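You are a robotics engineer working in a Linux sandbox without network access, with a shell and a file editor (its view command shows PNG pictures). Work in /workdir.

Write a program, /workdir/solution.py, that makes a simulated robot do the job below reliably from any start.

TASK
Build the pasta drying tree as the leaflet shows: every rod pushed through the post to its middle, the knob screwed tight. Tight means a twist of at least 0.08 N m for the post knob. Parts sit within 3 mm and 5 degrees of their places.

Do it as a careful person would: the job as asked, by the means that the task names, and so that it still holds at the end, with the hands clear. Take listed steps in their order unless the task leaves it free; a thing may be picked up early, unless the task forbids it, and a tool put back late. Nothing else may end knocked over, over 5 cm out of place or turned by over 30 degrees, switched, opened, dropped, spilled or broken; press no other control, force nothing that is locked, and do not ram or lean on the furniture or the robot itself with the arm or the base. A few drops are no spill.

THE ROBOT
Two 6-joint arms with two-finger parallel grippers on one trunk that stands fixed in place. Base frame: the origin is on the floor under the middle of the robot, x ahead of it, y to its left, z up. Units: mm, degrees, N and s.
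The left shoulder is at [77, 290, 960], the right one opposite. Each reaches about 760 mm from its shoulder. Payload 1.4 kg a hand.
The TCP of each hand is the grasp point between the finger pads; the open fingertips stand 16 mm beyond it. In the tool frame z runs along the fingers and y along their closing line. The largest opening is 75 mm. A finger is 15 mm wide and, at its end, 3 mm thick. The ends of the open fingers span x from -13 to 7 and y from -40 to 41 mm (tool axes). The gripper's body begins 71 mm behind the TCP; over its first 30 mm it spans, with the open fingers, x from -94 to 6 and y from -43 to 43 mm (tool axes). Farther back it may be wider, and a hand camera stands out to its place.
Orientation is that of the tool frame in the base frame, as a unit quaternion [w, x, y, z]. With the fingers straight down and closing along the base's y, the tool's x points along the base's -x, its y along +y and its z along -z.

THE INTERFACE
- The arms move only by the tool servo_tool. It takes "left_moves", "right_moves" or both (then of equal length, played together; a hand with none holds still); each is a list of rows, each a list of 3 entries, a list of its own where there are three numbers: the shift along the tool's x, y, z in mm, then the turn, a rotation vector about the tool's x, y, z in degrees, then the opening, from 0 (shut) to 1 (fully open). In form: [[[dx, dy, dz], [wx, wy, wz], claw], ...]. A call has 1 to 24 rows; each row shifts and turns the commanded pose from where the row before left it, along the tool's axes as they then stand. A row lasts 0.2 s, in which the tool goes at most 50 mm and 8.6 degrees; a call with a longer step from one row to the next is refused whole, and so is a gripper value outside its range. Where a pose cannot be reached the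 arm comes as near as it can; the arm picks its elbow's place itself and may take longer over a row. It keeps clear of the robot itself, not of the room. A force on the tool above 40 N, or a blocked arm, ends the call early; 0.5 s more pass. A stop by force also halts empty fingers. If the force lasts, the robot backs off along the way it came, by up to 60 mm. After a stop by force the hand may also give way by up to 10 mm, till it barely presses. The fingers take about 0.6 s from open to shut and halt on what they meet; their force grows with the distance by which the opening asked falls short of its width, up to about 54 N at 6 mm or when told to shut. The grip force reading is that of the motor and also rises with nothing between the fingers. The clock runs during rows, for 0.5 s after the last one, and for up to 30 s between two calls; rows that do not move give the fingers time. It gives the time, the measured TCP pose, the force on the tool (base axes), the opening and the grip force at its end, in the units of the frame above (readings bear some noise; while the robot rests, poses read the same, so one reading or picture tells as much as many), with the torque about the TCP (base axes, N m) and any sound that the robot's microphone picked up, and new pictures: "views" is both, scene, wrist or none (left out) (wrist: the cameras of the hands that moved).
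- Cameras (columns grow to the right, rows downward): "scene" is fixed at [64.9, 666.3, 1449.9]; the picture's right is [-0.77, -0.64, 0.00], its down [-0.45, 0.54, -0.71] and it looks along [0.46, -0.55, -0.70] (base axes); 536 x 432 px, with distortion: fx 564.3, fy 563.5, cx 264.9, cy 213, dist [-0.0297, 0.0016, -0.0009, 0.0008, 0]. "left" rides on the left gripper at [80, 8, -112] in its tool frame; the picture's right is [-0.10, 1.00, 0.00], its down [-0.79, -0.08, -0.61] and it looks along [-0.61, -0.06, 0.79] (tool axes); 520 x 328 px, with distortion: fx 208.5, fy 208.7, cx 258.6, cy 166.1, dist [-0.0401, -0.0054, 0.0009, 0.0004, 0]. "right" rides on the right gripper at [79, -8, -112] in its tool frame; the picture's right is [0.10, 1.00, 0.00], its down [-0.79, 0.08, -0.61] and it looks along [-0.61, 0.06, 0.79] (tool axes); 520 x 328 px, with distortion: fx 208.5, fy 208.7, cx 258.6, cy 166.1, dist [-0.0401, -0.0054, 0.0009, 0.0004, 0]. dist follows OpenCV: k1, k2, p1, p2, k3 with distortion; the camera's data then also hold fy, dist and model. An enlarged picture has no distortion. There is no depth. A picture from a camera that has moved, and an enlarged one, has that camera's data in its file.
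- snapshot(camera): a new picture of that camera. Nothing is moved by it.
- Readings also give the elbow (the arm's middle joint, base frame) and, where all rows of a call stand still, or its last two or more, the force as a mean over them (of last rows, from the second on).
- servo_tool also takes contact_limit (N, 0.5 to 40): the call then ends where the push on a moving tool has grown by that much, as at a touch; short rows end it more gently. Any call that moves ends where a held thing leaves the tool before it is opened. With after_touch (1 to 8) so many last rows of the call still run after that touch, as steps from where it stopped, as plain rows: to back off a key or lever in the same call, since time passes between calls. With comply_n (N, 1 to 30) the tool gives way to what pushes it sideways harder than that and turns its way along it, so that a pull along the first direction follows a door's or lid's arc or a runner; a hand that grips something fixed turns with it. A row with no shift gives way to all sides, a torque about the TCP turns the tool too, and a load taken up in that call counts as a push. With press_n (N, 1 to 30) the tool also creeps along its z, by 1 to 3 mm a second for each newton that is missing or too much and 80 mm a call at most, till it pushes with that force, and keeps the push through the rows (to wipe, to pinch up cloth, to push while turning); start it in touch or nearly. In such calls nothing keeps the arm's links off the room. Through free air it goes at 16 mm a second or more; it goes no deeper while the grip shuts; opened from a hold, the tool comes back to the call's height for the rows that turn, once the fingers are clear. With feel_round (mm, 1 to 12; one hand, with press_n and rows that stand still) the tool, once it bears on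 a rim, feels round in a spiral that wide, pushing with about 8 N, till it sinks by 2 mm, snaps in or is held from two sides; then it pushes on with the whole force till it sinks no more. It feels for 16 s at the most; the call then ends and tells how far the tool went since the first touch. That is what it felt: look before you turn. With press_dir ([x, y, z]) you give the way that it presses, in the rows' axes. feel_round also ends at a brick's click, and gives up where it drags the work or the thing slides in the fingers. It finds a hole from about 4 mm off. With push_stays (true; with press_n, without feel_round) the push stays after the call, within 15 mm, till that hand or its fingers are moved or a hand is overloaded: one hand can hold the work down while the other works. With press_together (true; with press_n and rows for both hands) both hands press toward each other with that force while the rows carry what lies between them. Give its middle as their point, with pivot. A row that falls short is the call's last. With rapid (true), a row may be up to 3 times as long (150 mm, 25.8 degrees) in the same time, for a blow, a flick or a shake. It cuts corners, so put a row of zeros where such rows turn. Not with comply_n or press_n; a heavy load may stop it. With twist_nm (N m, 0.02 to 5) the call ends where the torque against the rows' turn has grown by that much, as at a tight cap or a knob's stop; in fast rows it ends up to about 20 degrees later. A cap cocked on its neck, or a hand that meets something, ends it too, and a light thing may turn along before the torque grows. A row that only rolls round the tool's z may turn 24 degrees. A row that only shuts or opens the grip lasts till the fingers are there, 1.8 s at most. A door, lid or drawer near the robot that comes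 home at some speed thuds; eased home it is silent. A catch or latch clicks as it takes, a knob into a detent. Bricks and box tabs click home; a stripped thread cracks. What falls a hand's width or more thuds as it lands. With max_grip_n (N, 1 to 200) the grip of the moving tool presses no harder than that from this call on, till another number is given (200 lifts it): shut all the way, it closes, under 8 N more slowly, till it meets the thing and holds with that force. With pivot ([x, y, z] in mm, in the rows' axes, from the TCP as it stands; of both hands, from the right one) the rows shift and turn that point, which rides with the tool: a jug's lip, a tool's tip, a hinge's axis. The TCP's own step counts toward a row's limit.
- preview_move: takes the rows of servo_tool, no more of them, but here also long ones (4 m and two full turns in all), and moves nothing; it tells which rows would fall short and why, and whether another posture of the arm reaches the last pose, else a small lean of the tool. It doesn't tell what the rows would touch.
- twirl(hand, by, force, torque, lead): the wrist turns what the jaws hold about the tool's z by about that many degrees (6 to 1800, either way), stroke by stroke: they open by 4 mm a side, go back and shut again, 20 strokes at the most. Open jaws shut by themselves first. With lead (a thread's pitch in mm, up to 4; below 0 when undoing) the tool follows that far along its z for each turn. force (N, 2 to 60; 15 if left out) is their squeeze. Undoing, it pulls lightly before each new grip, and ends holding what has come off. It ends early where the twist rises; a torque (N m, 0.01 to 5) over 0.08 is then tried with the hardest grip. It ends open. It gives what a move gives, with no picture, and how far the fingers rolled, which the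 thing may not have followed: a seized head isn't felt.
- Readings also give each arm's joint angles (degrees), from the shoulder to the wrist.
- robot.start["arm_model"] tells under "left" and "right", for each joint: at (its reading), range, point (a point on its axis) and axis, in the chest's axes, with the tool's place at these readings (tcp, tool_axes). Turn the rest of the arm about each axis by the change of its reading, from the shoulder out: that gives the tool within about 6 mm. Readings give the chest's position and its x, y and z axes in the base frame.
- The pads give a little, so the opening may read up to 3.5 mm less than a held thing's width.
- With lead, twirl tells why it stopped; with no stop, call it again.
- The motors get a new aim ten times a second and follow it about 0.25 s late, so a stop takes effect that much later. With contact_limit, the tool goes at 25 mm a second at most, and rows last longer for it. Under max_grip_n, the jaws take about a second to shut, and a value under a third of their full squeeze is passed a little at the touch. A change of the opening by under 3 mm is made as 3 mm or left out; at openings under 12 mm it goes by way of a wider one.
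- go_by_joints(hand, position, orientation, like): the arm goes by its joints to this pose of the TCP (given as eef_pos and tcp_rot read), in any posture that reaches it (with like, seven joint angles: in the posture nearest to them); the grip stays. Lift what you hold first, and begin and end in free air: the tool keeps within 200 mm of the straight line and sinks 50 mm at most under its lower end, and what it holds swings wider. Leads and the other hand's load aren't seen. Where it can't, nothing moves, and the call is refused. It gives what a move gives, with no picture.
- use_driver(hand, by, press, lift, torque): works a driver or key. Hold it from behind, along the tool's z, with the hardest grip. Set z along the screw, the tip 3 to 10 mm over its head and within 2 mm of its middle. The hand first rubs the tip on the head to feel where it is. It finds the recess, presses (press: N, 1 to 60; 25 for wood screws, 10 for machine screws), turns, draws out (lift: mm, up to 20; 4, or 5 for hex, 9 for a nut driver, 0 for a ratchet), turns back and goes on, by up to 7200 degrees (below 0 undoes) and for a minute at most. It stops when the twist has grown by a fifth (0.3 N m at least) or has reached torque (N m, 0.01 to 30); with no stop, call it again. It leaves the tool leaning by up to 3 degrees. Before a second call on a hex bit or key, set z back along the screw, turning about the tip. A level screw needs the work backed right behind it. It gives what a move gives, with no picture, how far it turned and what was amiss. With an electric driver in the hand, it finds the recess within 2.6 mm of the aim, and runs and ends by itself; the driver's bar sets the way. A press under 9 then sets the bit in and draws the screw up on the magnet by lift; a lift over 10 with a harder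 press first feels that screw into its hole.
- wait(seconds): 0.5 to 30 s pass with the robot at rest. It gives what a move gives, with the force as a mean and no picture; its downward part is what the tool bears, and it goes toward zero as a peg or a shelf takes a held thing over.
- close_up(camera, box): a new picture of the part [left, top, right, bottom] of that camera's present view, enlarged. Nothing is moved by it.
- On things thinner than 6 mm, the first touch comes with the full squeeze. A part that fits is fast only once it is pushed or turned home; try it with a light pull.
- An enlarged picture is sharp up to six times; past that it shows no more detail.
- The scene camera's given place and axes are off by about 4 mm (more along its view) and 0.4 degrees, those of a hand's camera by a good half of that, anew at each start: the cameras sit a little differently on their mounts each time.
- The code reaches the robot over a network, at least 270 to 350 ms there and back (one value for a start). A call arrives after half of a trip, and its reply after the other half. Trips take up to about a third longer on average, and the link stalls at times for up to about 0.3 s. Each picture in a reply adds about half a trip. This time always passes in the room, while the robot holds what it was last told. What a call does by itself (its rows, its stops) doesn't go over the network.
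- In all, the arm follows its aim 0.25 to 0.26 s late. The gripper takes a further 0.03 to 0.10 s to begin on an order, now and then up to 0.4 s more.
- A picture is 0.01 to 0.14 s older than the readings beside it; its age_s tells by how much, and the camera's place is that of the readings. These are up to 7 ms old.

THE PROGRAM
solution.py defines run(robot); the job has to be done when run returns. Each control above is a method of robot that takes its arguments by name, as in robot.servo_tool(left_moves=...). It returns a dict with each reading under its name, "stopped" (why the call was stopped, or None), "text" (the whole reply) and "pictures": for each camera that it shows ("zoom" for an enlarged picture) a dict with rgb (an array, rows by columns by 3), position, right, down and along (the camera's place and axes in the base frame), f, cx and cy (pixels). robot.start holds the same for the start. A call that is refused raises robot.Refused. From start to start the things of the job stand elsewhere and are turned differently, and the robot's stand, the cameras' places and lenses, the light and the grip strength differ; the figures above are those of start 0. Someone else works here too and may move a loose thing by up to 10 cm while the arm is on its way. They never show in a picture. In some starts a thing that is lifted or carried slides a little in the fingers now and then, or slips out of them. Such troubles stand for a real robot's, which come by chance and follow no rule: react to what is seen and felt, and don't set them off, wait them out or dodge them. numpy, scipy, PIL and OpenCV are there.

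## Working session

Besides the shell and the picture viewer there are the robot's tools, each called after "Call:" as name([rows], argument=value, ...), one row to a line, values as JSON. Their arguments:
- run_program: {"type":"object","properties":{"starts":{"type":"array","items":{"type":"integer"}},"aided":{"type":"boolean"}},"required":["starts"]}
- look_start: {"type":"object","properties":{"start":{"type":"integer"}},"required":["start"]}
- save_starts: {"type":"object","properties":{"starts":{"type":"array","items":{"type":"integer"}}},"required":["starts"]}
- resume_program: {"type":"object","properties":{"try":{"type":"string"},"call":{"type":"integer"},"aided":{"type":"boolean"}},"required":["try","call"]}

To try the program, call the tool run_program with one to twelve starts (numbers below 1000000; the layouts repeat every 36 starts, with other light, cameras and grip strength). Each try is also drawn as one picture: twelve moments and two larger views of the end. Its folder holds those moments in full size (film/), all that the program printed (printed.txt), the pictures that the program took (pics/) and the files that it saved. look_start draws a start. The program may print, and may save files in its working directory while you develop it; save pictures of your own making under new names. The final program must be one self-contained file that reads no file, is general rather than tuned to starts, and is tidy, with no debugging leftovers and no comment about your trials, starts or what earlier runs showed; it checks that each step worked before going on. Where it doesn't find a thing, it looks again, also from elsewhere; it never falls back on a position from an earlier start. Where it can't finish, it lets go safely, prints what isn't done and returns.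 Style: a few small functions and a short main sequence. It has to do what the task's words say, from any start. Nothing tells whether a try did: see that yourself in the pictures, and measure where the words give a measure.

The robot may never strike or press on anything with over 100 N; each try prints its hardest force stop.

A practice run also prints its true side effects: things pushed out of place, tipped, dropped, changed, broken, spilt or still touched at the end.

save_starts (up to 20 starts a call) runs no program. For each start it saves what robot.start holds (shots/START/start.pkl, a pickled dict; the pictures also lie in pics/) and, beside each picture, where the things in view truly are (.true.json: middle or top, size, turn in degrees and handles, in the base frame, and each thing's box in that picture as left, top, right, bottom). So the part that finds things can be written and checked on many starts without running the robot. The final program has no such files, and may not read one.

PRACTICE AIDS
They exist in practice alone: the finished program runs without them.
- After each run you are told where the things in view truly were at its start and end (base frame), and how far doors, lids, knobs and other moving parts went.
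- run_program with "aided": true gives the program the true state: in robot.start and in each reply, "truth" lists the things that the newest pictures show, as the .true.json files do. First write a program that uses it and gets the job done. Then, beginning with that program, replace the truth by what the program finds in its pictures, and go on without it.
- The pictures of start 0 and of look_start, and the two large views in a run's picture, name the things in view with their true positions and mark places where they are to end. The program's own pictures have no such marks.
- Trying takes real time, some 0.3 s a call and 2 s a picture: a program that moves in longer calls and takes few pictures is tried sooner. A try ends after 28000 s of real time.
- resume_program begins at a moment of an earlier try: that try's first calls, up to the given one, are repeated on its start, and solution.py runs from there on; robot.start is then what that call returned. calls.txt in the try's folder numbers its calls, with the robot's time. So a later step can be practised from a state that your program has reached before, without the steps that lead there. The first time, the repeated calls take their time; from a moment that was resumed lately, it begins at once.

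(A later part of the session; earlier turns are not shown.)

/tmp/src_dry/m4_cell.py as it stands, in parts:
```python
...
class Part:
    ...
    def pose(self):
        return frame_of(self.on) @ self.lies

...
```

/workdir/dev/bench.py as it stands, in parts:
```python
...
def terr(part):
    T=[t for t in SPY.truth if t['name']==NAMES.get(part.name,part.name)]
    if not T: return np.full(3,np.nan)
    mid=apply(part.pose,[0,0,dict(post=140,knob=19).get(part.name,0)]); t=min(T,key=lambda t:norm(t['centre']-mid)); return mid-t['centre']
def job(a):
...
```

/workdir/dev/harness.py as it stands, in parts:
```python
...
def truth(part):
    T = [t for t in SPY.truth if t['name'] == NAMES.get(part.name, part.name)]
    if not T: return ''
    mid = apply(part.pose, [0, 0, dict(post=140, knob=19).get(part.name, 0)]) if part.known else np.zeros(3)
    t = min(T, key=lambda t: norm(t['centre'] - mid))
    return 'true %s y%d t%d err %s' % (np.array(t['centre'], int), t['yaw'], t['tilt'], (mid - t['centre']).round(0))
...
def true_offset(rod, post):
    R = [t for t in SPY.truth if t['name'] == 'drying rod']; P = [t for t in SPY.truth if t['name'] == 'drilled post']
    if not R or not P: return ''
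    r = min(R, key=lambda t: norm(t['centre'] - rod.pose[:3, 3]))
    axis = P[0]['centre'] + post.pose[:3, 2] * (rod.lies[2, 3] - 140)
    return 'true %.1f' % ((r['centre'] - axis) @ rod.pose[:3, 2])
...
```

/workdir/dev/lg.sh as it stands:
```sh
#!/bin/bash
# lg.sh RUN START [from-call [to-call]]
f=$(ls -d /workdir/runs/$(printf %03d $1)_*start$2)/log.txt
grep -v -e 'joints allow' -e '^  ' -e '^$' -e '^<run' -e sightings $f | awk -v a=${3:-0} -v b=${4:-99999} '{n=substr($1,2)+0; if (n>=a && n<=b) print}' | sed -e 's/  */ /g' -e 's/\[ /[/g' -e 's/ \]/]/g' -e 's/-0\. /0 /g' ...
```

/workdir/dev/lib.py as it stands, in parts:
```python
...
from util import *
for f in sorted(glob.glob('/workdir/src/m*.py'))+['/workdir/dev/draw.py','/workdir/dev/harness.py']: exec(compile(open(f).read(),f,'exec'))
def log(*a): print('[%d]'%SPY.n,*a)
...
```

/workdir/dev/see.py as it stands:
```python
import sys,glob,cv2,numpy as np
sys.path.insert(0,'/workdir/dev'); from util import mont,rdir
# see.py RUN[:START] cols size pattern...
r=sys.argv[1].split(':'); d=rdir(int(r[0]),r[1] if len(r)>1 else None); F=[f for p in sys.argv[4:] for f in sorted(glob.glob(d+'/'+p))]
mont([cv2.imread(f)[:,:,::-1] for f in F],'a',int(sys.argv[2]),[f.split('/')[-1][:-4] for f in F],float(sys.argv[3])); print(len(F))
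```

```bash
cd /workdir; grep -h "checkpoint\|TROUBLE" runs/034_start3/log.txt | cut -c1-170;  dev/lg.sh 34 3 | grep "post true" | sed -e 's/|.*//' -e 's/ err.*//' | awk '{k=$4" "$5; if(k!=p) print; p=k}' | tr '\n' ';' | sed 's/post true//g' | cut -c1-2500
```

```text
[0] === checkpoint 0 call 0 t 0.0 real 0 cpu 0
[55] === checkpoint 1 call 55 t 113.3 real 135 cpu 28
[55] === checkpoint 2 call 55 t 113.3 real 154 cpu 34
[73] === checkpoint 3 call 73 t 176.9 real 173 cpu 35
[109] === checkpoint 4 call 109 t 229.5 real 202 cpu 38
[158] === checkpoint 5 call 158 t 311.9 real 248 cpu 42
[248] === checkpoint 6 call 248 t 442.5 real 334 cpu 52
[345] === checkpoint 7 call 345 t 584.1 real 425 cpu 64
[411] TROUBLE the post is not where it was fit_rod:1767 centre:1758 push:1748 stroke:1734 see:1714 observe:1995 observe:1200
[446] TROUBLE the pair of feet was not found recover:1880 find_tree:1865 find:1094
[481] === checkpoint 8 call 481 t 826.9 real 569 cpu 86
[495] TROUBLE the rod is not where it was fit_rod:1764 thread_rod:1658 turn_tree:1606 see_tree:1573 observe:1995 observe:1200
[573] === checkpoint 9 call 573 t 997.9 real 686 cpu 112
[639] TROUBLE the right arm was stopped: stopped in row 12 (right hand): the held thing left the tool; the commanded pose is now the measured one fit_rod:1767 centre:1758
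[757] === checkpoint 10 call 757 t 1269.7 real 901 cpu 152
[860] === checkpoint 11 call 860 t 1426.3 real 1010 cpu 168
[946] === checkpoint 12 call 946 t 1560.7 real 1111 cpu 187
[971] TROUBLE the right arm was stopped: stopped in row 8 (right hand): the held thing left the tool; the commanded pose is now the measured one fit_rod:1764 thread_rod:1
[1042] TROUBLE the post is not where it was fit_rod:1767 centre:1758 push:1748 stroke:1734 see:1714 observe:1995 observe:1200
[1103] === checkpoint 13 call 1103 t 1855.0 real 1276 cpu 218
[1136] TROUBLE out of the right arm's reach fit_knob:1833 set_knob:1793 glide:717 straight:713
[1177] TROUBLE the knob missed the stud fit_knob:1833 set_knob:1791
[1223] TROUBLE the knob cannot be lined up fit_knob:1833 set_knob:1787 line_up:1470
[1247] TROUBLE out of the right arm's reach fit_knob:1833 set_knob:1796 glide:717 straight:713
[1422] === checkpoint 14 call 1422 t 2525.7 real 1582 cpu 256
[115]  [659 78 774] y-137 t90;[122]  [657 79 815] y52 t91;[130] pair true [450 43 764] y53 t0;[149] pair true [451 42 764] y53 t0;[153] pair true [452 42 764] y53 t0;[158] pair true [453 42 764] y53 t0;[192]  [448 45 917] y-37 t2;[197]  [453 42 916] y-36 t0;[209]  [451 44 916] y-36 t1;[213]  [450 45 916] y-37 t1;[225]  [451 43 916] y-37 t1;[229]  [453 42 916] y-37 t0;[279]  [452 42 916] y-37 t0;[283]  [450 39 916] y-37 t2;[288]  [453 42 916] y-37 t0;[300]  [451 39 916] y-37 t1;[308]  [450 39 916] y-37 t1;[312]  [451 39 916] y-37 t1;[316]  [453 41 916] y-37 t0;[320]  [453 42 916] y-37 t0;[332]  [454 42 916] y-37 t0;[344]  [453 42 916] y-37 t0;[381]  [448 42 916] y-37 t2;[386]  [453 42 916] y-36 t0;[398]  [445 38 917] y-37 t3;[402]  [444 39 917] y-37 t3;[406]  [449 40 916] y-37 t2;[456]  [452 42 916] y-37 t0;[468]  [453 42 916] y-37 t0;[480]  [452 42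 916] y-36 t0;[516]  [453 46 916] y-62 t0;[535]  [455 50 916] y-61 t2;[540]  [453 46 916] y-61 t0;[556]  [454 46 916] y-61 t0;[560]  [453 46 916] y-60 t0;[564]  [454 47 916] y-60 t1;[568]  [455 46 916] y-60 t1;[572]  [453 46 916] y-60 t0;[615]  [451 48 916] y-61 t1;[620]  [453 46 916] y-60 t0;[632]  [451 48 916] y-60 t1;[636]  [451 49 916] y-60 t1;[651]  [453 46 916] y-60 t0;[662]  [448 49 917] y-61 t2;[666]  [449 48 916] y-61 t2;[670]  [450 47 916] y-61 t1;[674]  [449 47 916] y-61 t2;[678]  [448 48 917] y-61 t2;[686]  [447 50 917] y-61 t3;[690]  [445 51 917] y-60 t4;[694]  [443 52 917] y-60 t4;[698]  [442 53 917] y-61 t5;[702]  [441 54 917] y-61 t5;[706]  [440 54 917] y-62 t5;[710]  [437 56 917] y-63 t5;[714]  [434 60 917] y-64 t5;[718]  [436 60 917] y-64 t5;[722]  [443 51 916] y-64 t0;[734]  [442 51 916] y-63 t0;[738]  [443 51 916] y-63 t0;[752]  [443 50 916] y-63 t0;[799]  [437 45 917] y-64 t3;[804]  [443 50 916] y-64 t0;[816]  [439 47 917] y-64 t2;[820]  [438 47 917] y-64 t2;[824]  [436 43 917] y-63 t3;[836]  [436 44 917] y-63 t3;[840]  [441 50 916] y-63 t0;[851]  [441 51 916] y-63 t0;[855]  [441 50 916] y-63 t0;[894]  [438 50 916] y-63 t1;[899]  [440 51 916] y-63 t0;[903]  [441 50 916] y-63 t0;[909]  [433 49 917] y-63 t3;[917]  [437 50 916] y-63 t1;[921]  [440 50 916] y-63 t0;[925]  [441 50 916] y-63 t0;[960]  [440 52 916] y-41 t0;[1012]  [441 52 916] y-41 t0;[1016]  [439 56 916] y-41 t2;[1021]  [440 52 916] y-41 t0;[1033]  [439 56 916] y-41 t2;[1037]  [437 68 917] y-42 t6;[1082]  [394 114 917] y4 t4;[1094]  [393 115 917] y4 t4;[1098]  [394 115 917] y4 t4;[1122]  [401 123 916] y4 t0;[1162]  [400 123 916] y5 
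```

```bash
cd /workdir; dev/lg.sh 34 3 610 760 | grep -v "by readings\|candidates\|post true" | sed 's/obs .* post/post/' | cut -c1-170
```

```text
[611] post [-0.4 0.5 0 0 0 0] rod [0 0 0 0 0 0] 57/68 49/82 165/210 153/190 [195, 193, 90]
[611] joint [0.3 1.5 7.5 -2.8 1.3 0] [2.2 0.8 0.7]
[615] post [0.4 1 -0.5 1.1 1.2 0.1] rod [-9.7 1.1 5 1 0.2 -1.2] 84/118 59/88 161/212 154/171 [172, 181, 181, 62, 90, 182, 101, 188, 190, 188, 216]
[615] joint [0.2 0.7 28.3 -2.1 0.8 1.9] [1.9 0.9 0]
[617] fingers right 28 27.8
[620] post [-0.2 0.6 0 0 0 0.1] rod [-0.3 0.3 2.6 1.8 -1.4 0] 92/120 106/118 160/217 148/178 [249, 234, 240, 245, 225]
[620] offset -127.0 +- 0.51 lean 0.2 true -126.4
[624] post [-0.1 -0.2 0 0 0 0] rod [-0.2 0.1 -0.1 0 0 0] 0/0 91/109 172/223 146/177 [179]
[624] offset -127.1 +- 0.47 lean 0.3 true -126.4
[628] fingers right 0 8.8
[632] post [0.5 0.7 -0.9 1.2 1.3 0.4] rod [0.1 0 5.7 -1.7 0.1 0] 0/0 75/91 161/221 186/217 [164, 178, 178, 120]
[632] offset -93.7 +- 0.16 lean 1.5 true -93.3
[636] post [0.4 0.8 -0.9 1 1.4 0.4] rod [0 0.4 5.9 -1.9 -0.4 0] 23/28 75/89 162/224 181/222 [165, 179, 181, 108]
[636] offset -54.9 +- 0.11 lean 1.6 true -55.0
[637] said ['stopped in row 12 (right hand): the held thing left the tool; the commanded pose is now the measured one']
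[639] fingers right 28 28.0
[639] TROUBLE the right arm was stopped: stopped in row 12 (right hand): the held thing left the tool; the commanded pose is now the measured one fit_rod:1767 centre:1758
[651] post [-2.7 -1.1 0 -0.3 1.1 -0.7] rod [0.2 -0.4 3.7 3.5 0.1 0] 44/54 60/105 144/185 112/219 [106, 101, 92, 109, 106, 102, 53, 101, 116, 120, 112, 118, 100, 117, 40, 
[651] offset -51.2 +- 2.78 lean -0.4 true -21.6
[655] post [0.2 0.4 0 0 0 -0.2] rod [0.1 -0.2 5.9 0.1 -0.1 0] 29/38 70/103 136/178 100/203 [114, 121, 114, 114, 121, 120, 121, 120, 107, 121, 123, 120, 112, 124, 122, 112
[655] offset -45.2 +- 0.36 lean -0.4 true -21.7
[658] fingers right 0 8.8
[662] post [-0.1 0.2 0 0.8 0.5 -0.9] rod [-0.1 -0.1 0.3 -1.3 1.3 0] 67/85 34/53 148/190 90/156 [121, 45, 45, 74, 122, 123, 121, 119, 122, 121, 122, 121, 120, 122, 124, 12
[662] offset -21.1 +- 2.90 lean 1.7 true 3.8
[666] post [-0.5 0.1 0 1.2 1 -1.3] rod [-0.1 -0.2 -0.6 -1.5 0.9 0] 81/115 50/77 137/181 85/152 [117, 116, 115, 9, 113, 113, 111, 129, 107, 126, 112, 106, 123, 117, 124, 1
[666] offset -9.9 +- 0.43 lean 1.0 true -0.3
[670] post [-0.8 -0.7 0 1.2 1.2 -1.3] rod [-0.2 -0.3 -1.5 -1.9 0.8 0] 75/114 39/69 132/174 80/161 [113, 112, 109, 4, 113, 112, 114, 113, 110, 112, 109, 105, 119, 116, 113
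[670] offset -9.9 +- 0.51 lean 0.9 true 1.4
[674] post [-0.6 0 0 1.4 0.9 -1.4] rod [-0.2 -0.1 -0.9 -1.5 0.8 0] 82/116 47/69 128/180 70/145 [104, 103, 100, 14, 115, 115, 113, 109, 95, 115, 101, 114, 113, 114, 114, 1
[674] offset -9.7 +- 0.31 lean 1.0 true 1.1
[678] post [-0.6 0.1 0 1.1 0.5 -1.3] rod [-0.1 0.1 2.3 -1.3 0.5 0] 85/121 48/70 131/186 72/136 [119, 126, 54, 18, 124, 111, 122, 122, 121, 126, 121, 122, 127, 120, 120, 1
[678] offset -6.3 +- 0.36 lean 1.5 true 0.6
[682] post [-0.4 0.6 0 1.1 0.6 -1.3] rod [-0.2 0.1 -2.3 -1.1 0.7 0] 91/121 43/63 137/182 93/151 [135, 133, 48, 6]
[682] offset -6.8 +- 0.07 lean 1.5 true 0.6
[686] post [-0.4 0.8 0 0.6 0 -1.3] rod [-0.2 -0.1 0.3 -0.4 0.6 0] 91/125 45/66 124/171 83/140 [132, 124, 12, 128, 106, 132, 130, 130, 130, 130, 133, 133, 133, 130, 130, 1
[686] offset -6.6 +- 0.06 lean 2.2 true 0.5
[690] post [-0.6 1.4 0 0.2 -0.9 -0.9] rod [-0.2 -0.2 -3.3 0.5 0.8 0] 91/124 41/61 93/140 84/137 [116, 113, 1, 114]
[690] offset -6.5 +- 0.06 lean 3.1 true 0.1
[694] post [-0.8 0.7 0 0 -1.4 -1.1] rod [-0.2 -0.3 -6 0.7 0.9 0] 90/124 48/63 99/142 78/127 [120, 121, 4, 110]
[694] offset -6.6 +- 0.08 lean 3.7 true -0.4
[698] post [-1.2 1 0 -0.4 -1.8 -1.3] rod [-0.3 -0.2 -7.4 0.9 0.8 0] 87/124 44/63 98/139 70/121 [106, 110, -5, 97]
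[698] offset -6.1 +- 0.27 lean 4.2 true -0.1
[702] post [-2.2 1.3 0 -0.7 -1.9 -2] rod [-0.3 0 -10.4 0.8 0.8 0] 90/124 39/60 93/129 66/121 [21, 110, -1, 104, 96, 104, 112, 110, 107, 96, 110, 108, 111, 112, 106, 111]
[702] offset -6.5 +- 0.25 lean 4.5 true -0.4
[706] post [-2.9 1.5 0 -0.9 -2 -2.2] rod [-0.3 -0.1 -11.4 0.9 0.8 0] 92/125 44/61 98/129 65/120 [23, 121, -9, 109, 106, 122, 121, 122, 120, 121, 121, 122, 121, 121, 122, 
[706] offset -6.1 +- 0.28 lean 4.7 true 0.1
[710] post [-5.5 2.3 -0.4 -1.1 -1.9 -2.9] rod [-0.3 0 -13.8 0.8 0.4 0] 93/127 48/65 85/123 58/113 [57, 120, -10, 122, 121, 119, 116, 120, 115, 117, 118, 122, 122, 119, 12
[710] offset -5.8 +- 0.49 lean 4.8 true -0.8
[714] post [-10.4 5.2 -0.3 -1.4 -1.6 -3.9] rod [-0.3 -0.2 -2.9 0 -0.2 0] 94/129 40/61 81/109 69/98 [1, 108, -31, 103, 111, 110, 113]
[714] offset 10.9 +- 3.00 lean 4.7 true 0.2
[715] fingers right 28 27.8
[718] post [-10 5.3 0 -3.6 -3.2 -4.5] rod [-0.4 0.3 -16.7 -0.9 1.1 0] 97/126 53/83 69/94 56/107 [-35, -55, -47, -16, -25, 0, 121]
[718] offset -5.8 +- 0.46 lean 4.3 true 1.7
[722] post [7.9 -4.2 -0.1 2.5 1.1 0.3] rod [0.3 0.1 0.3 1.6 -0.5 0] 73/112 57/83 57/193 77/146 [-8, 6, 13, 26, 82, 91, -52, 89, 72, 91, 93, 14, -28, 91, 90, 13]
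[722] offset -5.5 +- 0.10 lean 1.8 true -1.8
[726] fingers right 0 8.0
[730] post [-1.5 1.7 -0.3 1.1 1.2 2.1] rod [-0.1 0.4 1 -0.7 -0.5 0] 69/103 42/67 55/183 77/149 [58, 73, 73, 24, 68, 73, 43, -53, 70, 1, 71, 74, 74, 74, 72, 54]
[730] offset -5.2 +- 0.09 lean 1.3 true -1.0
[734] post [-7.9 3.9 0.3 0.9 2.1 1] rod [0.4 0.2 -0.6 -1.9 -0.8 0] 73/103 44/64 110/153 73/151 [70, 72, 73, 78, 70, 72, -42, 93, 97, 71, 90, 97, 73, 96, 96, 90]
[734] offset -4.8 +- 0.07 lean 0.1 true 1.0
[738] post [-7.8 4.1 0.2 0.3 1.3 1.2] rod [0.4 0.1 -4.2 -1.3 -0.6 0] 75/107 39/66 119/157 51/115 [91, 93, 67, 98, 99, 97, 95, 94, 94, 96, 86, 95, 84, 96, 95, 95]
[738] offset 1.3 +- 0.38 lean -0.2 true 0.4
[739] fingers right 28 28.0
[742] post [-7.9 4.4 0.1 1.1 2 0.9] rod [-0.1 0 0.7 -0.6 0 0] 77/108 57/77 115/152 63/129 [78, 54, 54, 65, 66, 82, -22, 81, 75, 81, -45, -64, 80, 82, -7, 76]
[742] offset 2.1 +- 0.34 lean -0.4 true 0.8
[746] post [0 0 0 0 0 0.1] rod [-0.1 -0.1 0.1 0 0 0] 82/116 58/78 116/152 47/117 [115, 119, 118, 115, 115, 116, 116, 116, 115, 114, 116, 101, 93, 104, 115, 94]
[746] offset 2.2 +- 0.28 lean -0.3 true 0.8
[748] fingers right 0 8.8
[752] post [0 0 -0.1 -0.1 -0.5 -0.4] rod [0.2 0.1 -1.2 0.3 0.7 0] 79/118 48/62 118/152 47/129 [101, 102, 102, 44, 86, 84, 106, 104, 88, 96, 93, 105, 88, 104, 105, 96]
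[752] offset -0.1 +- 0.26 lean -0.3 true 0.4
[753] fingers right 28 27.8
[756] post [0.1 0 0 0 -0.1 -0.4] rod [-0.1 0 -0.3 -1.1 0.4 0] 86/118 52/78 119/150 54/129 [119, 83, 96, 103, 100, 116, 101, 115, 117, 117, 116, 117, 115, 115, 116, 114]
[756] offset -0.4 +- 0.08 lean -0.3 true 0.7
[757] === checkpoint 10 call 757 t 1269.7 real 901 cpu 152
[757] === STEP 10 fit rod 6
[757] choose [(24, 0), (19, -6), (19, 6), (19, -12), (15, 12), (18, -18), (14, 18), (18, -24), (11, 24), (17, -30), (7, 30), (16, -36), (5, 36), (-4, 36), (12, -42), (6, 
[757] fetch rod left 24.4 [-6.8 0 81.8 142.8 0 109.6]
```

```bash
cd /workdir; python3 - <<'E'
s=open('dev/harness.py').read()
s=s.replace("r = min(R, key=lambda t: norm(t['centre'] - rod.pose[:3, 3]))","r = min(R, key=lambda t: norm((t['centre'] - rod.pose[:3, 3]) * [.05, .05, 1]))")
s=s.replace("t = min(T, key=lambda t: norm(t['centre'] - mid))","t = min(T, key=lambda t: norm((t['centre'] - mid) * ([.05, .05, 1] if isinstance(part.on, Part) else 1)))")
open('dev/harness.py','w').write(s)
s=open('dev/bench.py').read()
s=s.replace("key=lambda t:norm(t['centre']-mid))","key=lambda t:norm((t['centre']-mid)*([.05,.05,1] if isinstance(part.on,Part) else 1)))")
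open('dev/bench.py','w').write(s)
E
for s in 7 16 19; do grep -h "checkpoint\|TROUBLE" runs/034_start$s/log.txt | cut -c1-150 | grep -v "checkpoint [0-4] " | awk '!/TROUBLE/ || c++<3'; done; dev/lg.sh 34 7 575 612 | grep -v "by readings\|candidates" | cut -c1-250;  dev/lg.sh 34 16 325 362 | grep -v "by readings\|candidates" | cut -c1-250
```

```text
[215] === checkpoint 5 call 215 t 413.8 real 315 cpu 50
[295] === checkpoint 6 call 295 t 543.6 real 393 cpu 59
[401] === checkpoint 7 call 401 t 702.3 real 505 cpu 75
[495] === checkpoint 8 call 495 t 861.2 real 607 cpu 86
[579] === checkpoint 9 call 579 t 996.0 real 696 cpu 96
[585] TROUBLE the rod is not where it was fit_rod:1764 thread_rod:1658 turn_tree:1600 reach_top:1591 see_tree:1573 observe:1995 observe:1200
[591] TROUBLE the rod is not where it was fit_rod:1764 thread_rod:1658 turn_tree:1600 reach_top:1591 see_tree:1573 observe:1995 observe:1200
[597] TROUBLE the rod is not where it was fit_rod:1764 thread_rod:1658 turn_tree:1600 reach_top:1591 see_tree:1573 observe:1995 observe:1200
[78] TROUBLE the lower foot is not where it was lay_lower_foot:1545 fetch:1410 pick:1319 observe:1995 observe:1200
[194] === checkpoint 5 call 194 t 373.9 real 305 cpu 54
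[268] === checkpoint 6 call 268 t 490.6 real 376 cpu 63
[348] === checkpoint 7 call 348 t 614.0 real 461 cpu 74
[354] TROUBLE the rod is not where it was fit_rod:1764 thread_rod:1658 turn_tree:1600 reach_top:1591 see_tree:1573 observe:1995 observe:1200
[357] TROUBLE the rod is not where it was fit_rod:1764 thread_rod:1658 turn_tree:1600 reach_top:1591 see_tree:1573 observe:1995 observe:1200
[168] === checkpoint 5 call 168 t 330.6 real 265 cpu 44
[261] === checkpoint 6 call 261 t 486.7 real 356 cpu 54
[339] === checkpoint 7 call 339 t 609.3 real 431 cpu 65
[424] === checkpoint 8 call 424 t 754.1 real 523 cpu 76
[519] === checkpoint 9 call 519 t 890.9 real 619 cpu 88
[633] === checkpoint 10 call 633 t 1065.0 real 736 cpu 103
[715] === checkpoint 11 call 715 t 1207.0 real 848 cpu 128
[832] === checkpoint 12 call 832 t 1398.1 real 983 cpu 155
[880] TROUBLE the rod missed its hole fit_rod:1764 thread_rod:1674
[952] === checkpoint 13 call 952 t 1619.0 real 1143 cpu 185
[971] TROUBLE the knob is not in the hand fit_knob:1833 set_knob:1780 fetch:1421 set_aside:1383 pick:1327 check_grip:1305
[976] TROUBLE the knob cannot be moved fit_knob:1833 set_knob:1780 fetch:1421 set_aside:1381
[575] fingers left 28 28.1
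[578] obs left [0.6 -1.4 0 0 0 0] right [0 0 0 0 0 0] post [0.3 -0.4 0 0 0 -0.1] rod [0.3 -0.4 0.2 -0.4 -0.3 0] 114/147 87/93 139/213 143/167 [236, 192, 193, 185, 178]
[578] post true [365 -1 916] y81 t0 err [3 -1 0] | rod true [366 -1 965] y36 t45 err [2 -1 1]
[578] offset -0.1 +- 0.09 lean 0.1 true -0.9
[579] === checkpoint 9 call 579 t 996.0 real 696 cpu 96
[579] === STEP 9 fit rod 5
[579] choose [(13, 0), (3, -6), (13, 6), (-2, -12), (0, -12), (15, 12), (2, -18), (16, 18), (4, -24), (16, 24), (9, -30), (16, 30), (13, -36), (15, 36), (13, -42), (14, 42), (13, -48), (13, -54), (13, -60), (13, -66), (4, -72)]
[579] reach_top left -65 24 32.5
[585] obs left [0.5 0.5 0 -0.2 0 0.1] post [-0.3 -0.5 0 0.1 0.1 -1] rod [0 0 0 0.3 0.4 0] rod [0.1 -0.2 -0.6 -0.3 0.1 0] 78/94 4/7 117/126 [130]
[585] TROUBLE the rod is not where it was fit_rod:1764 thread_rod:1658 turn_tree:1600 reach_top:1591 see_tree:1573 observe:1995 observe:1200
[586] choose [(13, 0), (3, -6), (13, 6), (-2, -12), (0, -12), (15, 12), (2, -18), (16, 18), (4, -24), (16, 24), (9, -30), (16, 30), (13, -36), (15, 36), (13, -42), (14, 42), (13, -48), (13, -54), (13, -60), (13, -66), (4, -72)]
[586] reach_top left -65 24 32.5
[591] obs left [0.4 0.2 0.4 0 -0.1 0] post [-0.1 -0.1 0 0.2 0.1 0.1] rod [0 0 0 -0.1 -0.1 0] rod [0.1 -0.1 -0.1 0.1 0 0] 80/94 7/10 114/122 [132]
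[591] TROUBLE the rod is not where it was fit_rod:1764 thread_rod:1658 turn_tree:1600 reach_top:1591 see_tree:1573 observe:1995 observe:1200
[592] choose [(13, 0), (3, -6), (13, 6), (-2, -12), (0, -12), (15, 12), (2, -18), (16, 18), (4, -24), (16, 24), (9, -30), (16, 30), (13, -36), (15, 36), (13, -42), (14, 42), (13, -48), (13, -54), (13, -60), (13, -66), (4, -72)]
[592] reach_top left -65 24 32.5
[597] obs left [0.5 0.2 0.3 0 -0.1 0] post [-0.2 -0.2 0 0.2 0.1 -0.1] rod [0 0 0 -0.1 -0.1 0] rod [0.1 -0.1 -0.2 0.1 0 0] 79/95 6/10 117/123 [131]
[597] TROUBLE the rod is not where it was fit_rod:1764 thread_rod:1658 turn_tree:1600 reach_top:1591 see_tree:1573 observe:1995 observe:1200
[598] choose [(13, 0), (3, -6), (13, 6), (-2, -12), (0, -12), (15, 12), (2, -18), (16, 18), (4, -24), (16, 24), (9, -30), (16, 30), (13, -36), (15, 36), (13, -42), (14, 42), (13, -48), (13, -54), (13, -60), (13, -66), (4, -72)]
[598] reach_top left -65 24 32.5
[603] obs left [0.4 0.2 0.4 0 -0.1 0] post [-0.2 -0.1 0 0.2 0.1 -0.1] rod [0 0 0 -0.1 -0.1 0] rod [0.1 -0.1 -0.3 0.1 0 0] 81/95 6/9 116/122 [136]
[603] TROUBLE the rod is not where it was fit_rod:1764 thread_rod:1658 turn_tree:1600 reach_top:1591 see_tree:1573 observe:1995 observe:1200
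[604] choose [(13, 0), (3, -6), (13, 6), (-2, -12), (0, -12), (15, 12), (2, -18), (16, 18), (4, -24), (16, 24), (9, -30), (16, 30), (13, -36), (15, 36), (13, -42), (14, 42), (13, -48), (13, -54), (13, -60), (13, -66), (4, -72)]
[604] reach_top left -65 24 32.5
[609] obs left [0.4 0.1 0.4 0 -0.1 0] post [-0.1 0 0 0.2 0.1 -0.1] rod [0 0 0 -0.1 -0.1 0] rod [0.1 -0.1 -0.2 0.1 0 0] 82/95 6/9 119/123 [139]
[609] TROUBLE the rod is not where it was fit_rod:1764 thread_rod:1658 turn_tree:1600 reach_top:1591 see_tree:1573 observe:1995 observe:1200
[610] choose [(13, 0), (3, -6), (13, 6), (-2, -12), (0, -12), (15, 12), (2, -18), (16, 18), (4, -24), (16, 24), (9, -30), (16, 30), (13, -36), (15, 36), (13, -42), (14, 42), (13, -48), (13, -54), (13, -60), (13, -66), (4, -72)]
[610] reach_top left -65 24 32.5
[327] obs right [0.1 -0.7 0 0 0.1 0.1] left [0 0 0 0 0 0] post [-0.1 0.1 0 0.4 0.2 0] rod [-0.2 0.1 1.2 -0.5 1.3 0] 49/58 71/83 192/226 110/136 [199, 198, 78, 152]
[327] post true [315 6 917] y-131 t3 err [4 2 0] | rod true [349 -26 930] y-42 t45 err [4 3 0]
[327] offset -47.1 +- 0.10 lean 2.5 true -47.2
[331] obs right [-0.3 -0.9 0.3 0 -0.1 -0.1] left [0 0 0 0 0 0] post [0.3 0.3 0 0.4 -0.3 0] rod [-0.1 0.1 -0.5 0 1.3 0] 103/126 47/57 196/228 90/123 [202, 202, 200, 204]
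[331] post true [314 6 917] y-131 t3 err [4 2 0] | rod true [321 -1 928] y-42 t44 err [4 2 -1]
[331] offset -10.8 +- 0.11 lean 2.9 true -10.4
[335] obs right [0.5 0.2 0.3 0 0.1 0.1] left [0 0 0 0 0 0] post [0.2 0.7 0 0.4 0.1 0.1] rod [0.1 0 1.4 -0.1 1.4 0] 108/137 61/66 191/224 116/145 [220, 220, 214, 143]
[335] post true [315 6 917] y-131 t3 err [4 2 0] | rod true [316 5 927] y-42 t44 err [4 3 0]
[335] offset -1.8 +- 0.08 lean 2.5 true -1.9
[339] obs right [-0.2 0 -0.2 0.1 0 0] left [0 0 0 0 0 0] post [-0.1 0.5 0 0.6 -0.2 0.1] rod [0 0.1 0.1 -0.1 1.3 0] 107/136 60/68 197/226 118/147 [227, 227, 215, 225]
[339] post true [314 6 917] y-131 t3 err [4 2 0] | rod true [314 5 927] y-42 t44 err [4 2 0]
[339] offset -1.2 +- 0.07 lean 2.6 true -1.1
[343] obs right [0.1 -0.2 0 0 0 0] left [0 0 0 0 0 0] post [-0.2 0.4 0 0.5 -0.2 0.1] rod [-0.1 0.2 0.1 -0.1 1.2 0] 110/136 61/68 195/225 116/146 [226, 226, 50, 225]
[343] post true [314 6 917] y-131 t3 err [4 2 0] | rod true [314 5 927] y-42 t44 err [4 3 0]
[343] offset -0.9 +- 0.07 lean 2.8 true -1.2
[344] fingers right 28 27.9
[347] obs right [-0.5 0.5 0.1 0 0.1 0] left [0 0 0 0 0 0] post [0 0.1 0 -0.1 0.1 0.2] rod [0.3 0.3 0.2 0.7 -1.1 0] 107/141 91/95 177/213 119/152 [237, 188, 194, 237, 184]
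[347] post true [320 2 916] y-131 t0 err [4 2 0] | rod true [320 1 925] y-42 t45 err [4 3 0]
[347] offset -0.7 +- 0.08 lean -0.1 true -0.7
[348] === checkpoint 7 call 348 t 614.0 real 461 cpu 74
[348] === STEP 7 fit rod 3
[348] choose [(-2, 6), (-2, -12), (3, 12), (3, -18), (9, 18), (8, -24), (13, 24), (12, -30), (14, 30), (13, -36), (14, 36), (14, -42), (15, 42), (13, -48), (14, 48), (13, -54)]
[348] reach_top right 35 42 32.4
[354] obs right [1 0.2 -1.5 0 0.3 0] post [1.6 0.9 0 0 0.2 -0.2] rod [0 0 0 0 0 0] rod [0 0 -0.5 -0.2 0.1 0] 99/117 0/0 71/80 [109]
[354] TROUBLE the rod is not where it was fit_rod:1764 thread_rod:1658 turn_tree:1600 reach_top:1591 see_tree:1573 observe:1995 observe:1200
[354] choose [(-2, 6), (-2, -12), (3, 12), (3, -18), (9, 18), (8, -24), (14, 24), (13, -30), (14, 30), (13, -36), (14, 36), (14, -42), (15, 42), (13, -48), (14, 48), (13, -54)]
[354] reach_top right 35 42 32.5
[357] obs right [1.2 0.5 -1.4 -0.1 0.3 0] post [1.8 0.7 0 0 0.2 -0.2] rod [0 0 0 0 0 0] rod [0 0 -0.5 -0.1 0.1 0] 98/117 0/0 70/78 [108]
[357] TROUBLE the rod is not where it was fit_rod:1764 thread_rod:1658 turn_tree:1600 reach_top:1591 see_tree:1573 observe:1995 observe:1200
[357] choose [(-2, 6), (-2, -12), (3, 12), (3, -18), (9, 18), (8, -24), (14, 24), (13, -30), (14, 30), (13, -36), (14, 36), (14, -42), (15, 42), (13, -48), (14, 48), (13, -54)]
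[357] reach_top right 35 42 32.5
[360] obs right [1.2 0.5 -1.5 0 0.3 0] post [1.8 0.7 0 0 0.2 -0.2] rod [0 0 0 0 0 0] rod [0 0 -0.6 -0.2 0 0] 96/116 0/0 68/76 [105]
[360] TROUBLE the rod is not where it was fit_rod:1764 thread_rod:1658 turn_tree:1600 reach_top:1591 see_tree:1573 observe:1995 observe:1200
[360] choose [(-2, 6), (-2, -12), (3, 12), (3, -18), (9, 18), (8, -24), (14, 24), (13, -30), (14, 30), (13, -36), (14, 36), (14, -42), (15, 42), (13, -48), (14, 48), (13, -54)]
[360] reach_top right 35 42 32.5
```

```bash
cd /workdir; dev/lg.sh 34 3 960 1103 | grep -v "by readings\|candidates\|choose" | sed -e 's/obs .* post \[/post [/' -e 's/err [^|]*//g' | cut -c1-170 | grep -v "^\[[0-9]*\] post true" | head -50; sed -n '/^968 /,/^971 /p' runs/034_start3/calls.txt | cut -c1-200
```

```text
[960] post [-0.2 0.3 0 0 0 -1.4] rod [-0.1 0.1 1.3 0 -0.1 0] rod [0.1 0.2 -1.6 -0.2 0.1 0] 53/80 101/128 131/144 [175, 175, 4]
[960] fetch rod right 22.0 [-7 0 80 127.3 0 127.3]
[965] obs right [-0.8 0.8 -3.5 0 -0.2 -0.1] rod [-0.8 -0.8 0 0 0 -0.2] 145/155 [100]
[965] rod true [520 -282 765] y0 t0 
[967] obs right [0 0 0.6 0 0 0] rod [-0.2 0.2 0 0 0 0] 108/119 [74]
[967] rod true [520 -282 765] y0 t0 
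[969] fingers right 0 9.0
[970] said ['stopped in row 8 (right hand): the held thing left the tool; the commanded pose is now the measured one']
[971] TROUBLE the right arm was stopped: stopped in row 8 (right hand): the held thing left the tool; the commanded pose is now the measured one fit_rod:1764 thread_rod:1
[972] fingers right 19.0 19.0
[975] search rod [520.3 -278.4 762.5 -0.3 90.4 0.3] 0.65 False true [516 -282 765] y0 t0 
[975] fetch rod right 10.4 [-6.8 0 81.8 142.8 0 109.6]
[978] obs right [0.1 1.4 3.9 -0.1 0.2 -0.1] rod [-0.9 -1.4 0 0 0 -0.3] 151/163 [103]
[978] rod true [516 -282 765] y0 t0 
[980] obs right [0.1 0 0.5 0 0 0] rod [-0.9 -0.3 0 0 0 0] 148/158 [100]
[980] rod true [516 -282 765] y0 t0 
[984] fingers right 0 9.0
[986] obs right [0 0 0 0 0 0] rod [0 0.7 -1.8 -0.5 -0.6 0] 75/81 [51]
[986] rod true [515 -283 814] y0 t0 
[996] post [10.4 -5.7 -0.3 -1 -0.9 0.5] rod [0.3 -0.2 1.6 0.3 3.5 0.3] 47/81 57/87 104/160 157/181 [168, 176, 176, 171, 145, 180, 182, 101, 108, 66, 134, 132, 123, 71, 14
[996] joint [-60.1 8.6 42.4 -3.4 -2.8 1.1] [-0.7 -1 -1.2]
[1002] post [0.3 1.4 0 0.3 -0.1 0] rod [-0.1 0 0.5 0.1 -0.3 0] 17/29 58/85 117/165 160/181 [148]
[1002] joint [1.1 -0.1 -3.5 -2.9 1.6 0.4] [-2 -0.7 -1]
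[1008] post [0.1 -0.5 0 -0.1 0 0.1] rod [-0.3 -0.1 -0.1 0.1 0.1 0.2] 16/28 67/86 107/162 154/181 [154]
[1008] joint [0.1 -0.9 -2.8 -2.4 1 0.1] [-0.9 -2.3 -0.6]
[1012] post [-0.1 0 0 -0.1 0 -0.5] rod [0.7 0.1 -0.3 -0.1 0 0] 36/61 56/78 108/161 155/175 [162, 158, 113]
[1012] joint [0.3 -0.2 8.3 -2.7 0.7 0.2] [-1.2 -2 -0.6]
[1016] post [-1.4 3.6 -0.9 1.6 1.2 -0.1] rod [-0.6 0.5 -0.2 -0.2 -0.1 0.3] 41/87 47/65 83/162 131/188 [106, 115, 111, 66, 83, 114, 114, 104, 59, 67, 105, 82, 112, 113, 78
[1016] joint [0.3 -1.1 41.7 -1.2 1 -0.7] [-2 -1.6 -0.2]
[1018] fingers right 28 28.0
[1021] post [-0.9 3 0 0.6 0.2 0.2] rod [0 0 1.5 1.1 -0.4 0] 43/83 86/124 82/145 154/182 [155, 123, 130, 145, 123, -10, -53, 117, 152, 21, 53, -12, 26, 154, -12, -57]
[1021] offset -114.7 +- 0.21 lean 1.1 true -117.8
[1025] post [1.7 5.8 0 1.2 -0.3 0.2] rod [-0.3 0.1 -0.3 -0.8 0.5 0] 0/0 95/111 97/160 166/185 [153, 151, 146, 8, 13, 148, 148, 146, -20, 147, -15, 145, 16, 147, 148, 159]
[1025] offset -115.0 +- 0.25 lean 0.2 true -115.8
[1029] fingers right 0 8.8
[1033] post [-0.1 -1.9 0 0.4 0.9 -0.1] rod [-0.1 -0.2 4.3 -0.7 0.2 0] 0/0 71/89 98/156 177/203 [149, 144, 144, 118]
[1033] offset -85.4 +- 0.18 lean 2.4 true -86.5
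[1037] post [-4.1 13.7 0 -0.8 0.9 -2.7] rod [-0.2 -0.7 -18.9 -1.1 0.6 0] 0/0 71/88 68/128 150/194 [100, 78, 33, 117]
[1037] offset -83.4 +- 0.28 lean 3.5 true -77.4
[1041] post [-2.1 12.7 0 -0.3 0.7 -2.7] rod [-0.6 -0.7 -14.6 -1.2 0.4 0] 5/17 45/58 15/132 111/166 [-10, 49, -41, 12, 16, -16, 51, 52, 52, 54, 32, -15, 52, 51, 52, 47]
[1042] fingers right 28 27.8
[1042] TROUBLE the post is not where it was fit_rod:1767 centre:1758 push:1748 stroke:1734 see:1714 observe:1995 observe:1200
[1045] search fails pair of feet [365.9 -86.2 764.8 -22.4 3.9 -15.2] 0.08
[1054] search fails pair of feet [420 94.8 765.4 0.8 1.2 -41] 0.38
[1065] search fails pair of feet [397.5 124.8 766.2 -0.1 -0.1 4.6] 0.36
[1075] search pair of feet [401.2 125.6 762.2 0.1 -0.1 4.5] 0.52 False true [401 123 764] y94 t0 
[1082] post [-3.9 -6.3 -0.1 2.1 -2.1 1.7] rod [-0.4 -0.1 6.5 1.1 -0.2 0] 37/62 75/84 99/170 155/183 [31, 24, 32, 41, 27, 66, 53, 13, -50, 152, 125, 13, 28, 75, 115, -62]
[1082] offset -19.6 +- 0.24 lean 1.4 true 1.0
[1086] post [0.6 1.3 0 0.3 -0.1 0.3] rod [-0.1 0 0 -0.2 0 0] 29/68 69/82 90/144 138/159 [131, 128, 134, 133, 2, 124, 49, 132, 134, 128, 19, 31, -33, 129, 133, 124]
[1086] offset -19.5 +- 0.16 lean 1.4 true 1.1
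968 1608.2 s servo_tool
969 1610.8 s servo_tool
970 1613.5 s servo_tool
971 1614.6 s go_by_joints
```

```bash
cd /workdir; python3 dev/see.py 34:3 1 1 'o1033_obs.jpg' 'o1037_obs.jpg' 'o1041_obs.jpg' 'o0410_obs.jpg' 'o0411_obs.jpg'; dev/lg.sh 34 3 386 412 | grep -v "by readings\|candidates\|choose" | sed -e 's/obs .* post \[/post [/' -e 's/err [^|]*//g' | cut -c1-170
```

```text
4
[386] post [-0.4 0.2 0 0 0 0.4] rod [0.3 0.2 0.7 1.6 -1 0] 134/168 107/109 162/212 120/159 [274, 253, 253, 272, 246]
[386] post true [453 42 916] y-36 t0 | rod true [569 61 943] y9 t69 
[386] offset -119.3 +- 0.45 lean 0.4 true -117.7
[390] post [0.2 0 0 0 0 0] rod [0 0.1 -0.2 0.2 0 0] 0/0 103/108 165/219 145/163 [195]
[390] post true [453 42 916] y-36 t0 | rod true [569 61 943] y9 t69 
[390] offset -119.5 +- 0.59 lean 0.5 true -117.7
[394] fingers right 0 9.8
[398] post [-0.6 -0.6 0 0.9 0 -0.1] rod [0 0.2 -3.1 0.9 -0.2 0] 0/0 72/78 146/213 174/203 [163, 93, 93, 106]
[398] post true [445 38 917] y-37 t3 | rod true [536 50 950] y8 t68 
[398] offset -93.3 +- 0.14 lean 3.6 true -93.7
[402] post [-0.7 -0.5 0 0.7 -0.3 -0.2] rod [0.1 0.1 -2.1 0.9 -1.1 0] 36/37 55/60 145/215 199/231 [182, 181, 143, 182]
[402] post true [444 39 917] y-37 t3 | rod true [496 46 949] y9 t68 
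[402] offset -54.3 +- 0.12 lean 3.8 true -54.5
[406] post [-0.8 -0.6 0 0.9 -0.3 -0.5] rod [0.2 0.7 -3 0.7 -0.8 0] 93/115 31/48 51/206 152/187 [132, 131, 130, 140, -55, 105, -62, 146, -5, -53, 146, -66, 133, 144, 144, 
[406] post true [449 40 916] y-37 t2 | rod true [457 40 947] y9 t68 
[406] offset -15.3 +- 0.29 lean 3.9 true -10.0
[410] post [-0.4 -0.8 0 0.5 -0.5 -0.3] rod [0 0.5 -1.9 0.5 -0.6 0] 105/130 43/48 33/200 179/208 [165, 163, 156, 158, 167, -26, 159, 167, 164, 167, -47, -47, 164, 114, 13,
[411] fingers right 28 27.5
[411] TROUBLE the post is not where it was fit_rod:1767 centre:1758 push:1748 stroke:1734 see:1714 observe:1995 observe:1200
```

View /workdir/pics/a.png

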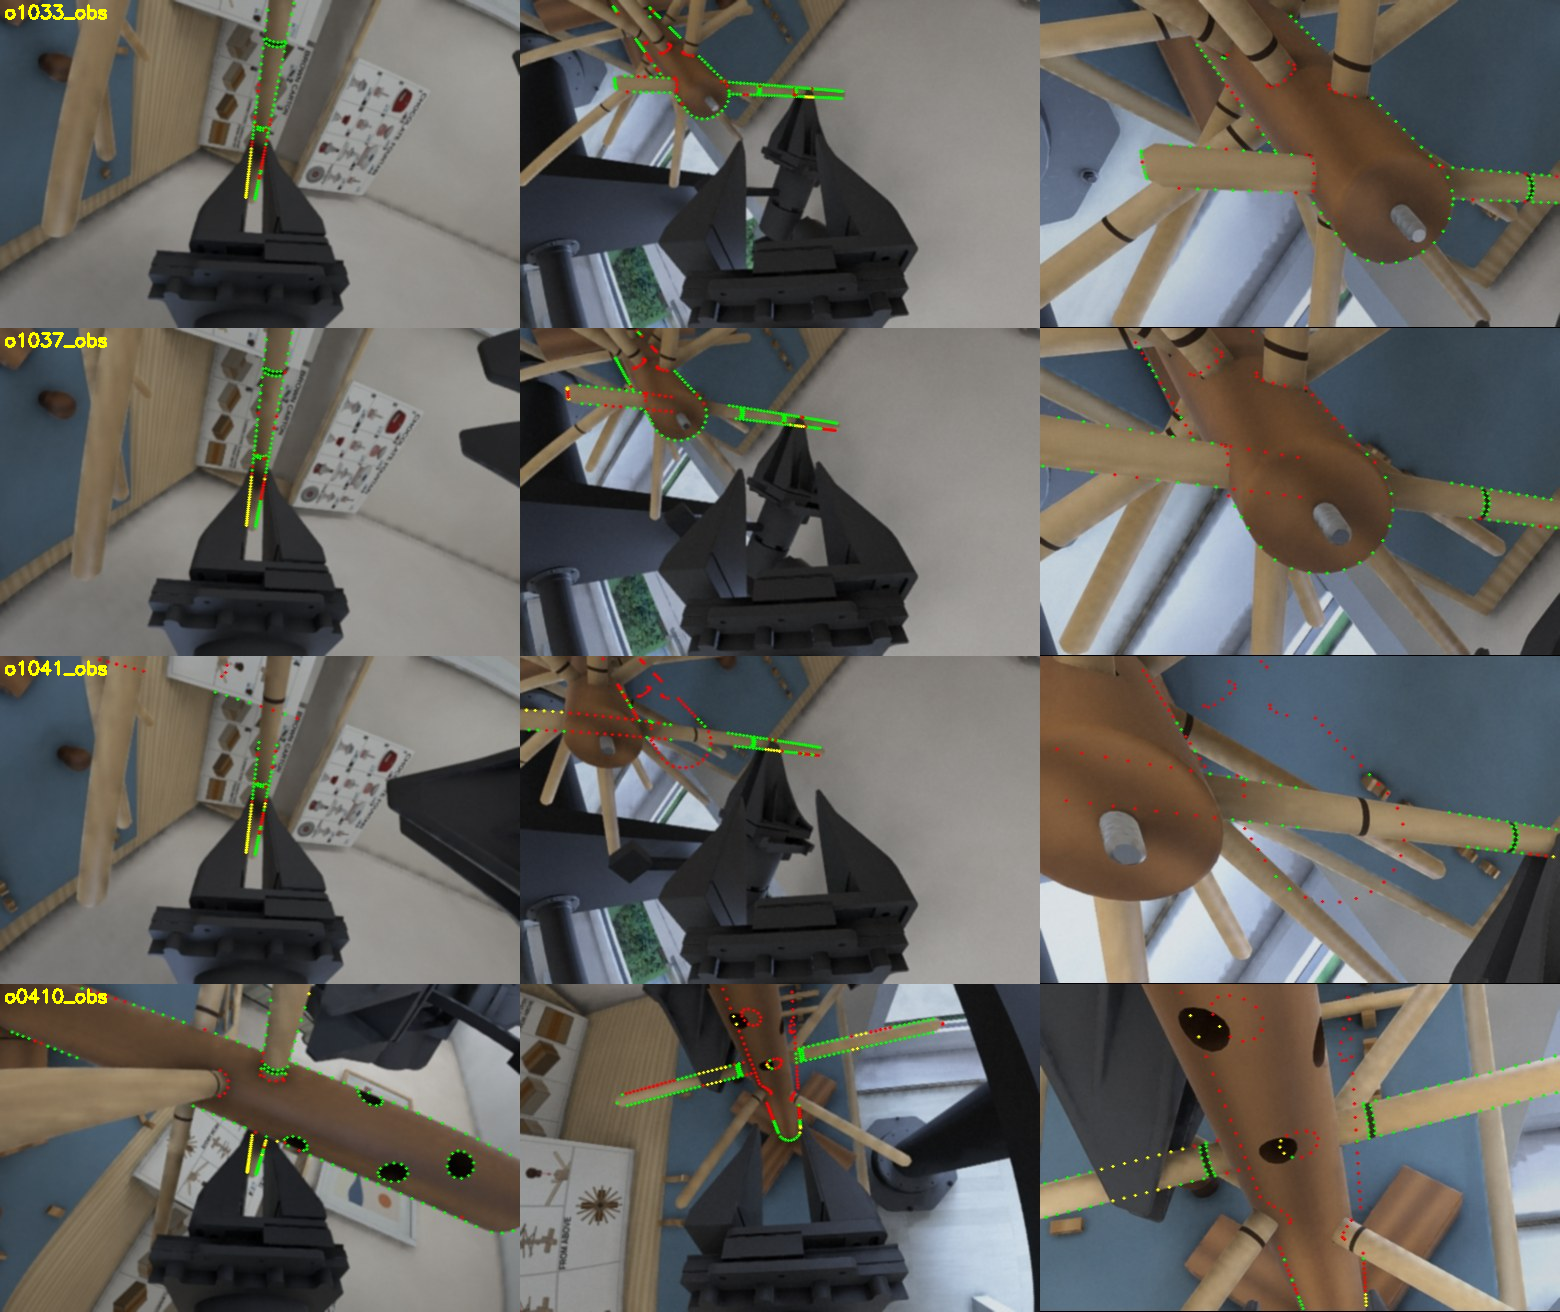

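```bash
cd /workdir; dev/lg.sh 34 3 1103 1430 | grep "joint\|TROUBLE\|fetch\|reach_top\|knob -\?[0-9]\|said" | cut -c1-150 | awk '!/joint/ || (c++%2==0)' | head -75; dev/lg.sh 34 19 952 977 | cut -c1-170
```

```text
[1103] fetch knob right 19.4 [0 0 24 0 132 0]
[1122] joint [-27.6 -5.9 -15 -0.1 1.8 -6.6] [0.6 -0.4 0.2]
[1132] joint [-0.1 0.3 -0.9 0.2 -0.4 -0.1] [3.3 3.4 2.1]
[1136] TROUBLE out of the right arm's reach fit_knob:1833 set_knob:1793 glide:717 straight:713
[1137] fetch knob None -99 None
[1144] fetch knob right 8.3 [0 0 24 0 132 0]
[1162] joint [-3.4 -4.3 -18.6 0.2 0.3 -0.3] [-1.9 -1.9 -2.9]
[1173] joint [0.7 0.1 -3.3 0.2 0.2 -0.3] [2.9 2.8 2.2]
[1177] TROUBLE the knob missed the stud fit_knob:1833 set_knob:1791
[1177] fetch knob None -99 None
[1184] fetch knob right 6.5 [0 0 24 0 132 0]
[1203] joint [-8 -3 -34.5 -0.2 1.6 -0.1] [-0.9 -2.2 -0.5]
[1217] joint [3.2 4.3 -1.2 0 -0.3 0] [1.3 1.3 1]
[1223] TROUBLE the knob cannot be lined up fit_knob:1833 set_knob:1787 line_up:1470
[1224] fetch knob right 21.4 [-0.6 -0.4 23 0 129.6 -0.7]
[1237] joint [0.4 3.1 -1.7 0.4 -0.4 -0.6] [3.7 3.2 2.4]
[1245] joint [0 -0.2 5.5 0.7 -0.6 -0.4] [4.2 3.5 4.1]
[1247] TROUBLE out of the right arm's reach fit_knob:1833 set_knob:1796 glide:717 straight:713
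[1247] reach_top left 10 -75 7.9
[1265] knob 6.6 tree turned 0.1
[1275] knob 6.3 tree turned -0.2
[1285] knob 5.86 tree turned -0.1
[1295] knob 5.41 tree turned -0.1
[1305] knob 4.96 tree turned 0.2
[1315] knob 4.53 tree turned 0.0
[1325] knob 4.15 tree turned 0.2
[1335] knob 3.71 tree turned 0.2
[1345] knob 3.41 tree turned 0.1
[1355] knob 3.04 tree turned 0.0
[1365] knob 2.6 tree turned 0.1
[1375] knob 2.15 tree turned 0.0
[1385] knob 1.68 tree turned 0.2
[1395] knob 1.3 tree turned -0.3
[1405] knob 0.96 tree turned -11.3
[1415] knob 0.19 tree turned -61.5
[1421] knob 0.72 tree turned -47.4
[952] === checkpoint 13 call 952 t 1619.0 real 1143 cpu 185
[952] === STEP 13 screw the knob tight
[952] fetch knob right -19.3 [0 0 24 0 132 0]
[959] obs right [0.7 1.3 -2.4 -0.1 0 0] knob [-1.3 -0.3 0 0 0 0] 32/34 [21]
[959] knob true [196 -100 771] y25 t0 err [0 2 0]
[960] said ["right hand out of reach, approached as far as the arm can: row 3 (row 3: the arm would meet the robot's body; short by 9.0 mm and 0.0 degrees)"]
[962] obs right [0.1 -0.1 -0.2 0 0 0] knob [0.5 0.2 0 0 0 0] 32/33 [21]
[962] knob true [196 -100 771] y25 t0 err [0 2 0]
[963] said ["right hand out of reach, approached as far as the arm can: row 1 (row 1: the arm would meet the robot's body; short by 5.0 mm and 1.0 degrees)"]
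[965] said ["right hand out of reach, approached as far as the arm can: row 1 (row 1: the arm would meet the robot's body; short by 12.0 mm and 1.0 degrees)"]
[967] said ["right hand out of reach, approached as far as the arm can: row 1 (row 1: the arm would meet the robot's body; short by 11.0 mm and 1.0 degrees)"]
[969] said ["right hand out of reach, approached as far as the arm can: row 1 (row 1: the arm would meet the robot's body; short by 11.0 mm and 1.0 degrees)"]
[971] fingers right 0 0.0
[971] TROUBLE the knob is not in the hand fit_knob:1833 set_knob:1780 fetch:1421 set_aside:1383 pick:1327 check_grip:1305
[973] fingers right 19.0 19.1
[976] candidates knob [77 33 24]
[976] search knob [197.3 -100.9 749.5 -5.3 -0.8 0.1] 0.77 True true [196 -100 771] y25 t0 err [1 1 -3]
[976] fetch knob right -23.9 [0 0 24 0 132 0]
[976] TROUBLE the knob cannot be moved fit_knob:1833 set_knob:1780 fetch:1421 set_aside:1381
[977] fetch knob right -23.9 [0 0 24 0 132 0]
[977] TROUBLE the knob cannot be moved fit_knob:1833 set_knob:1780 fetch:1421 set_aside:1381
```

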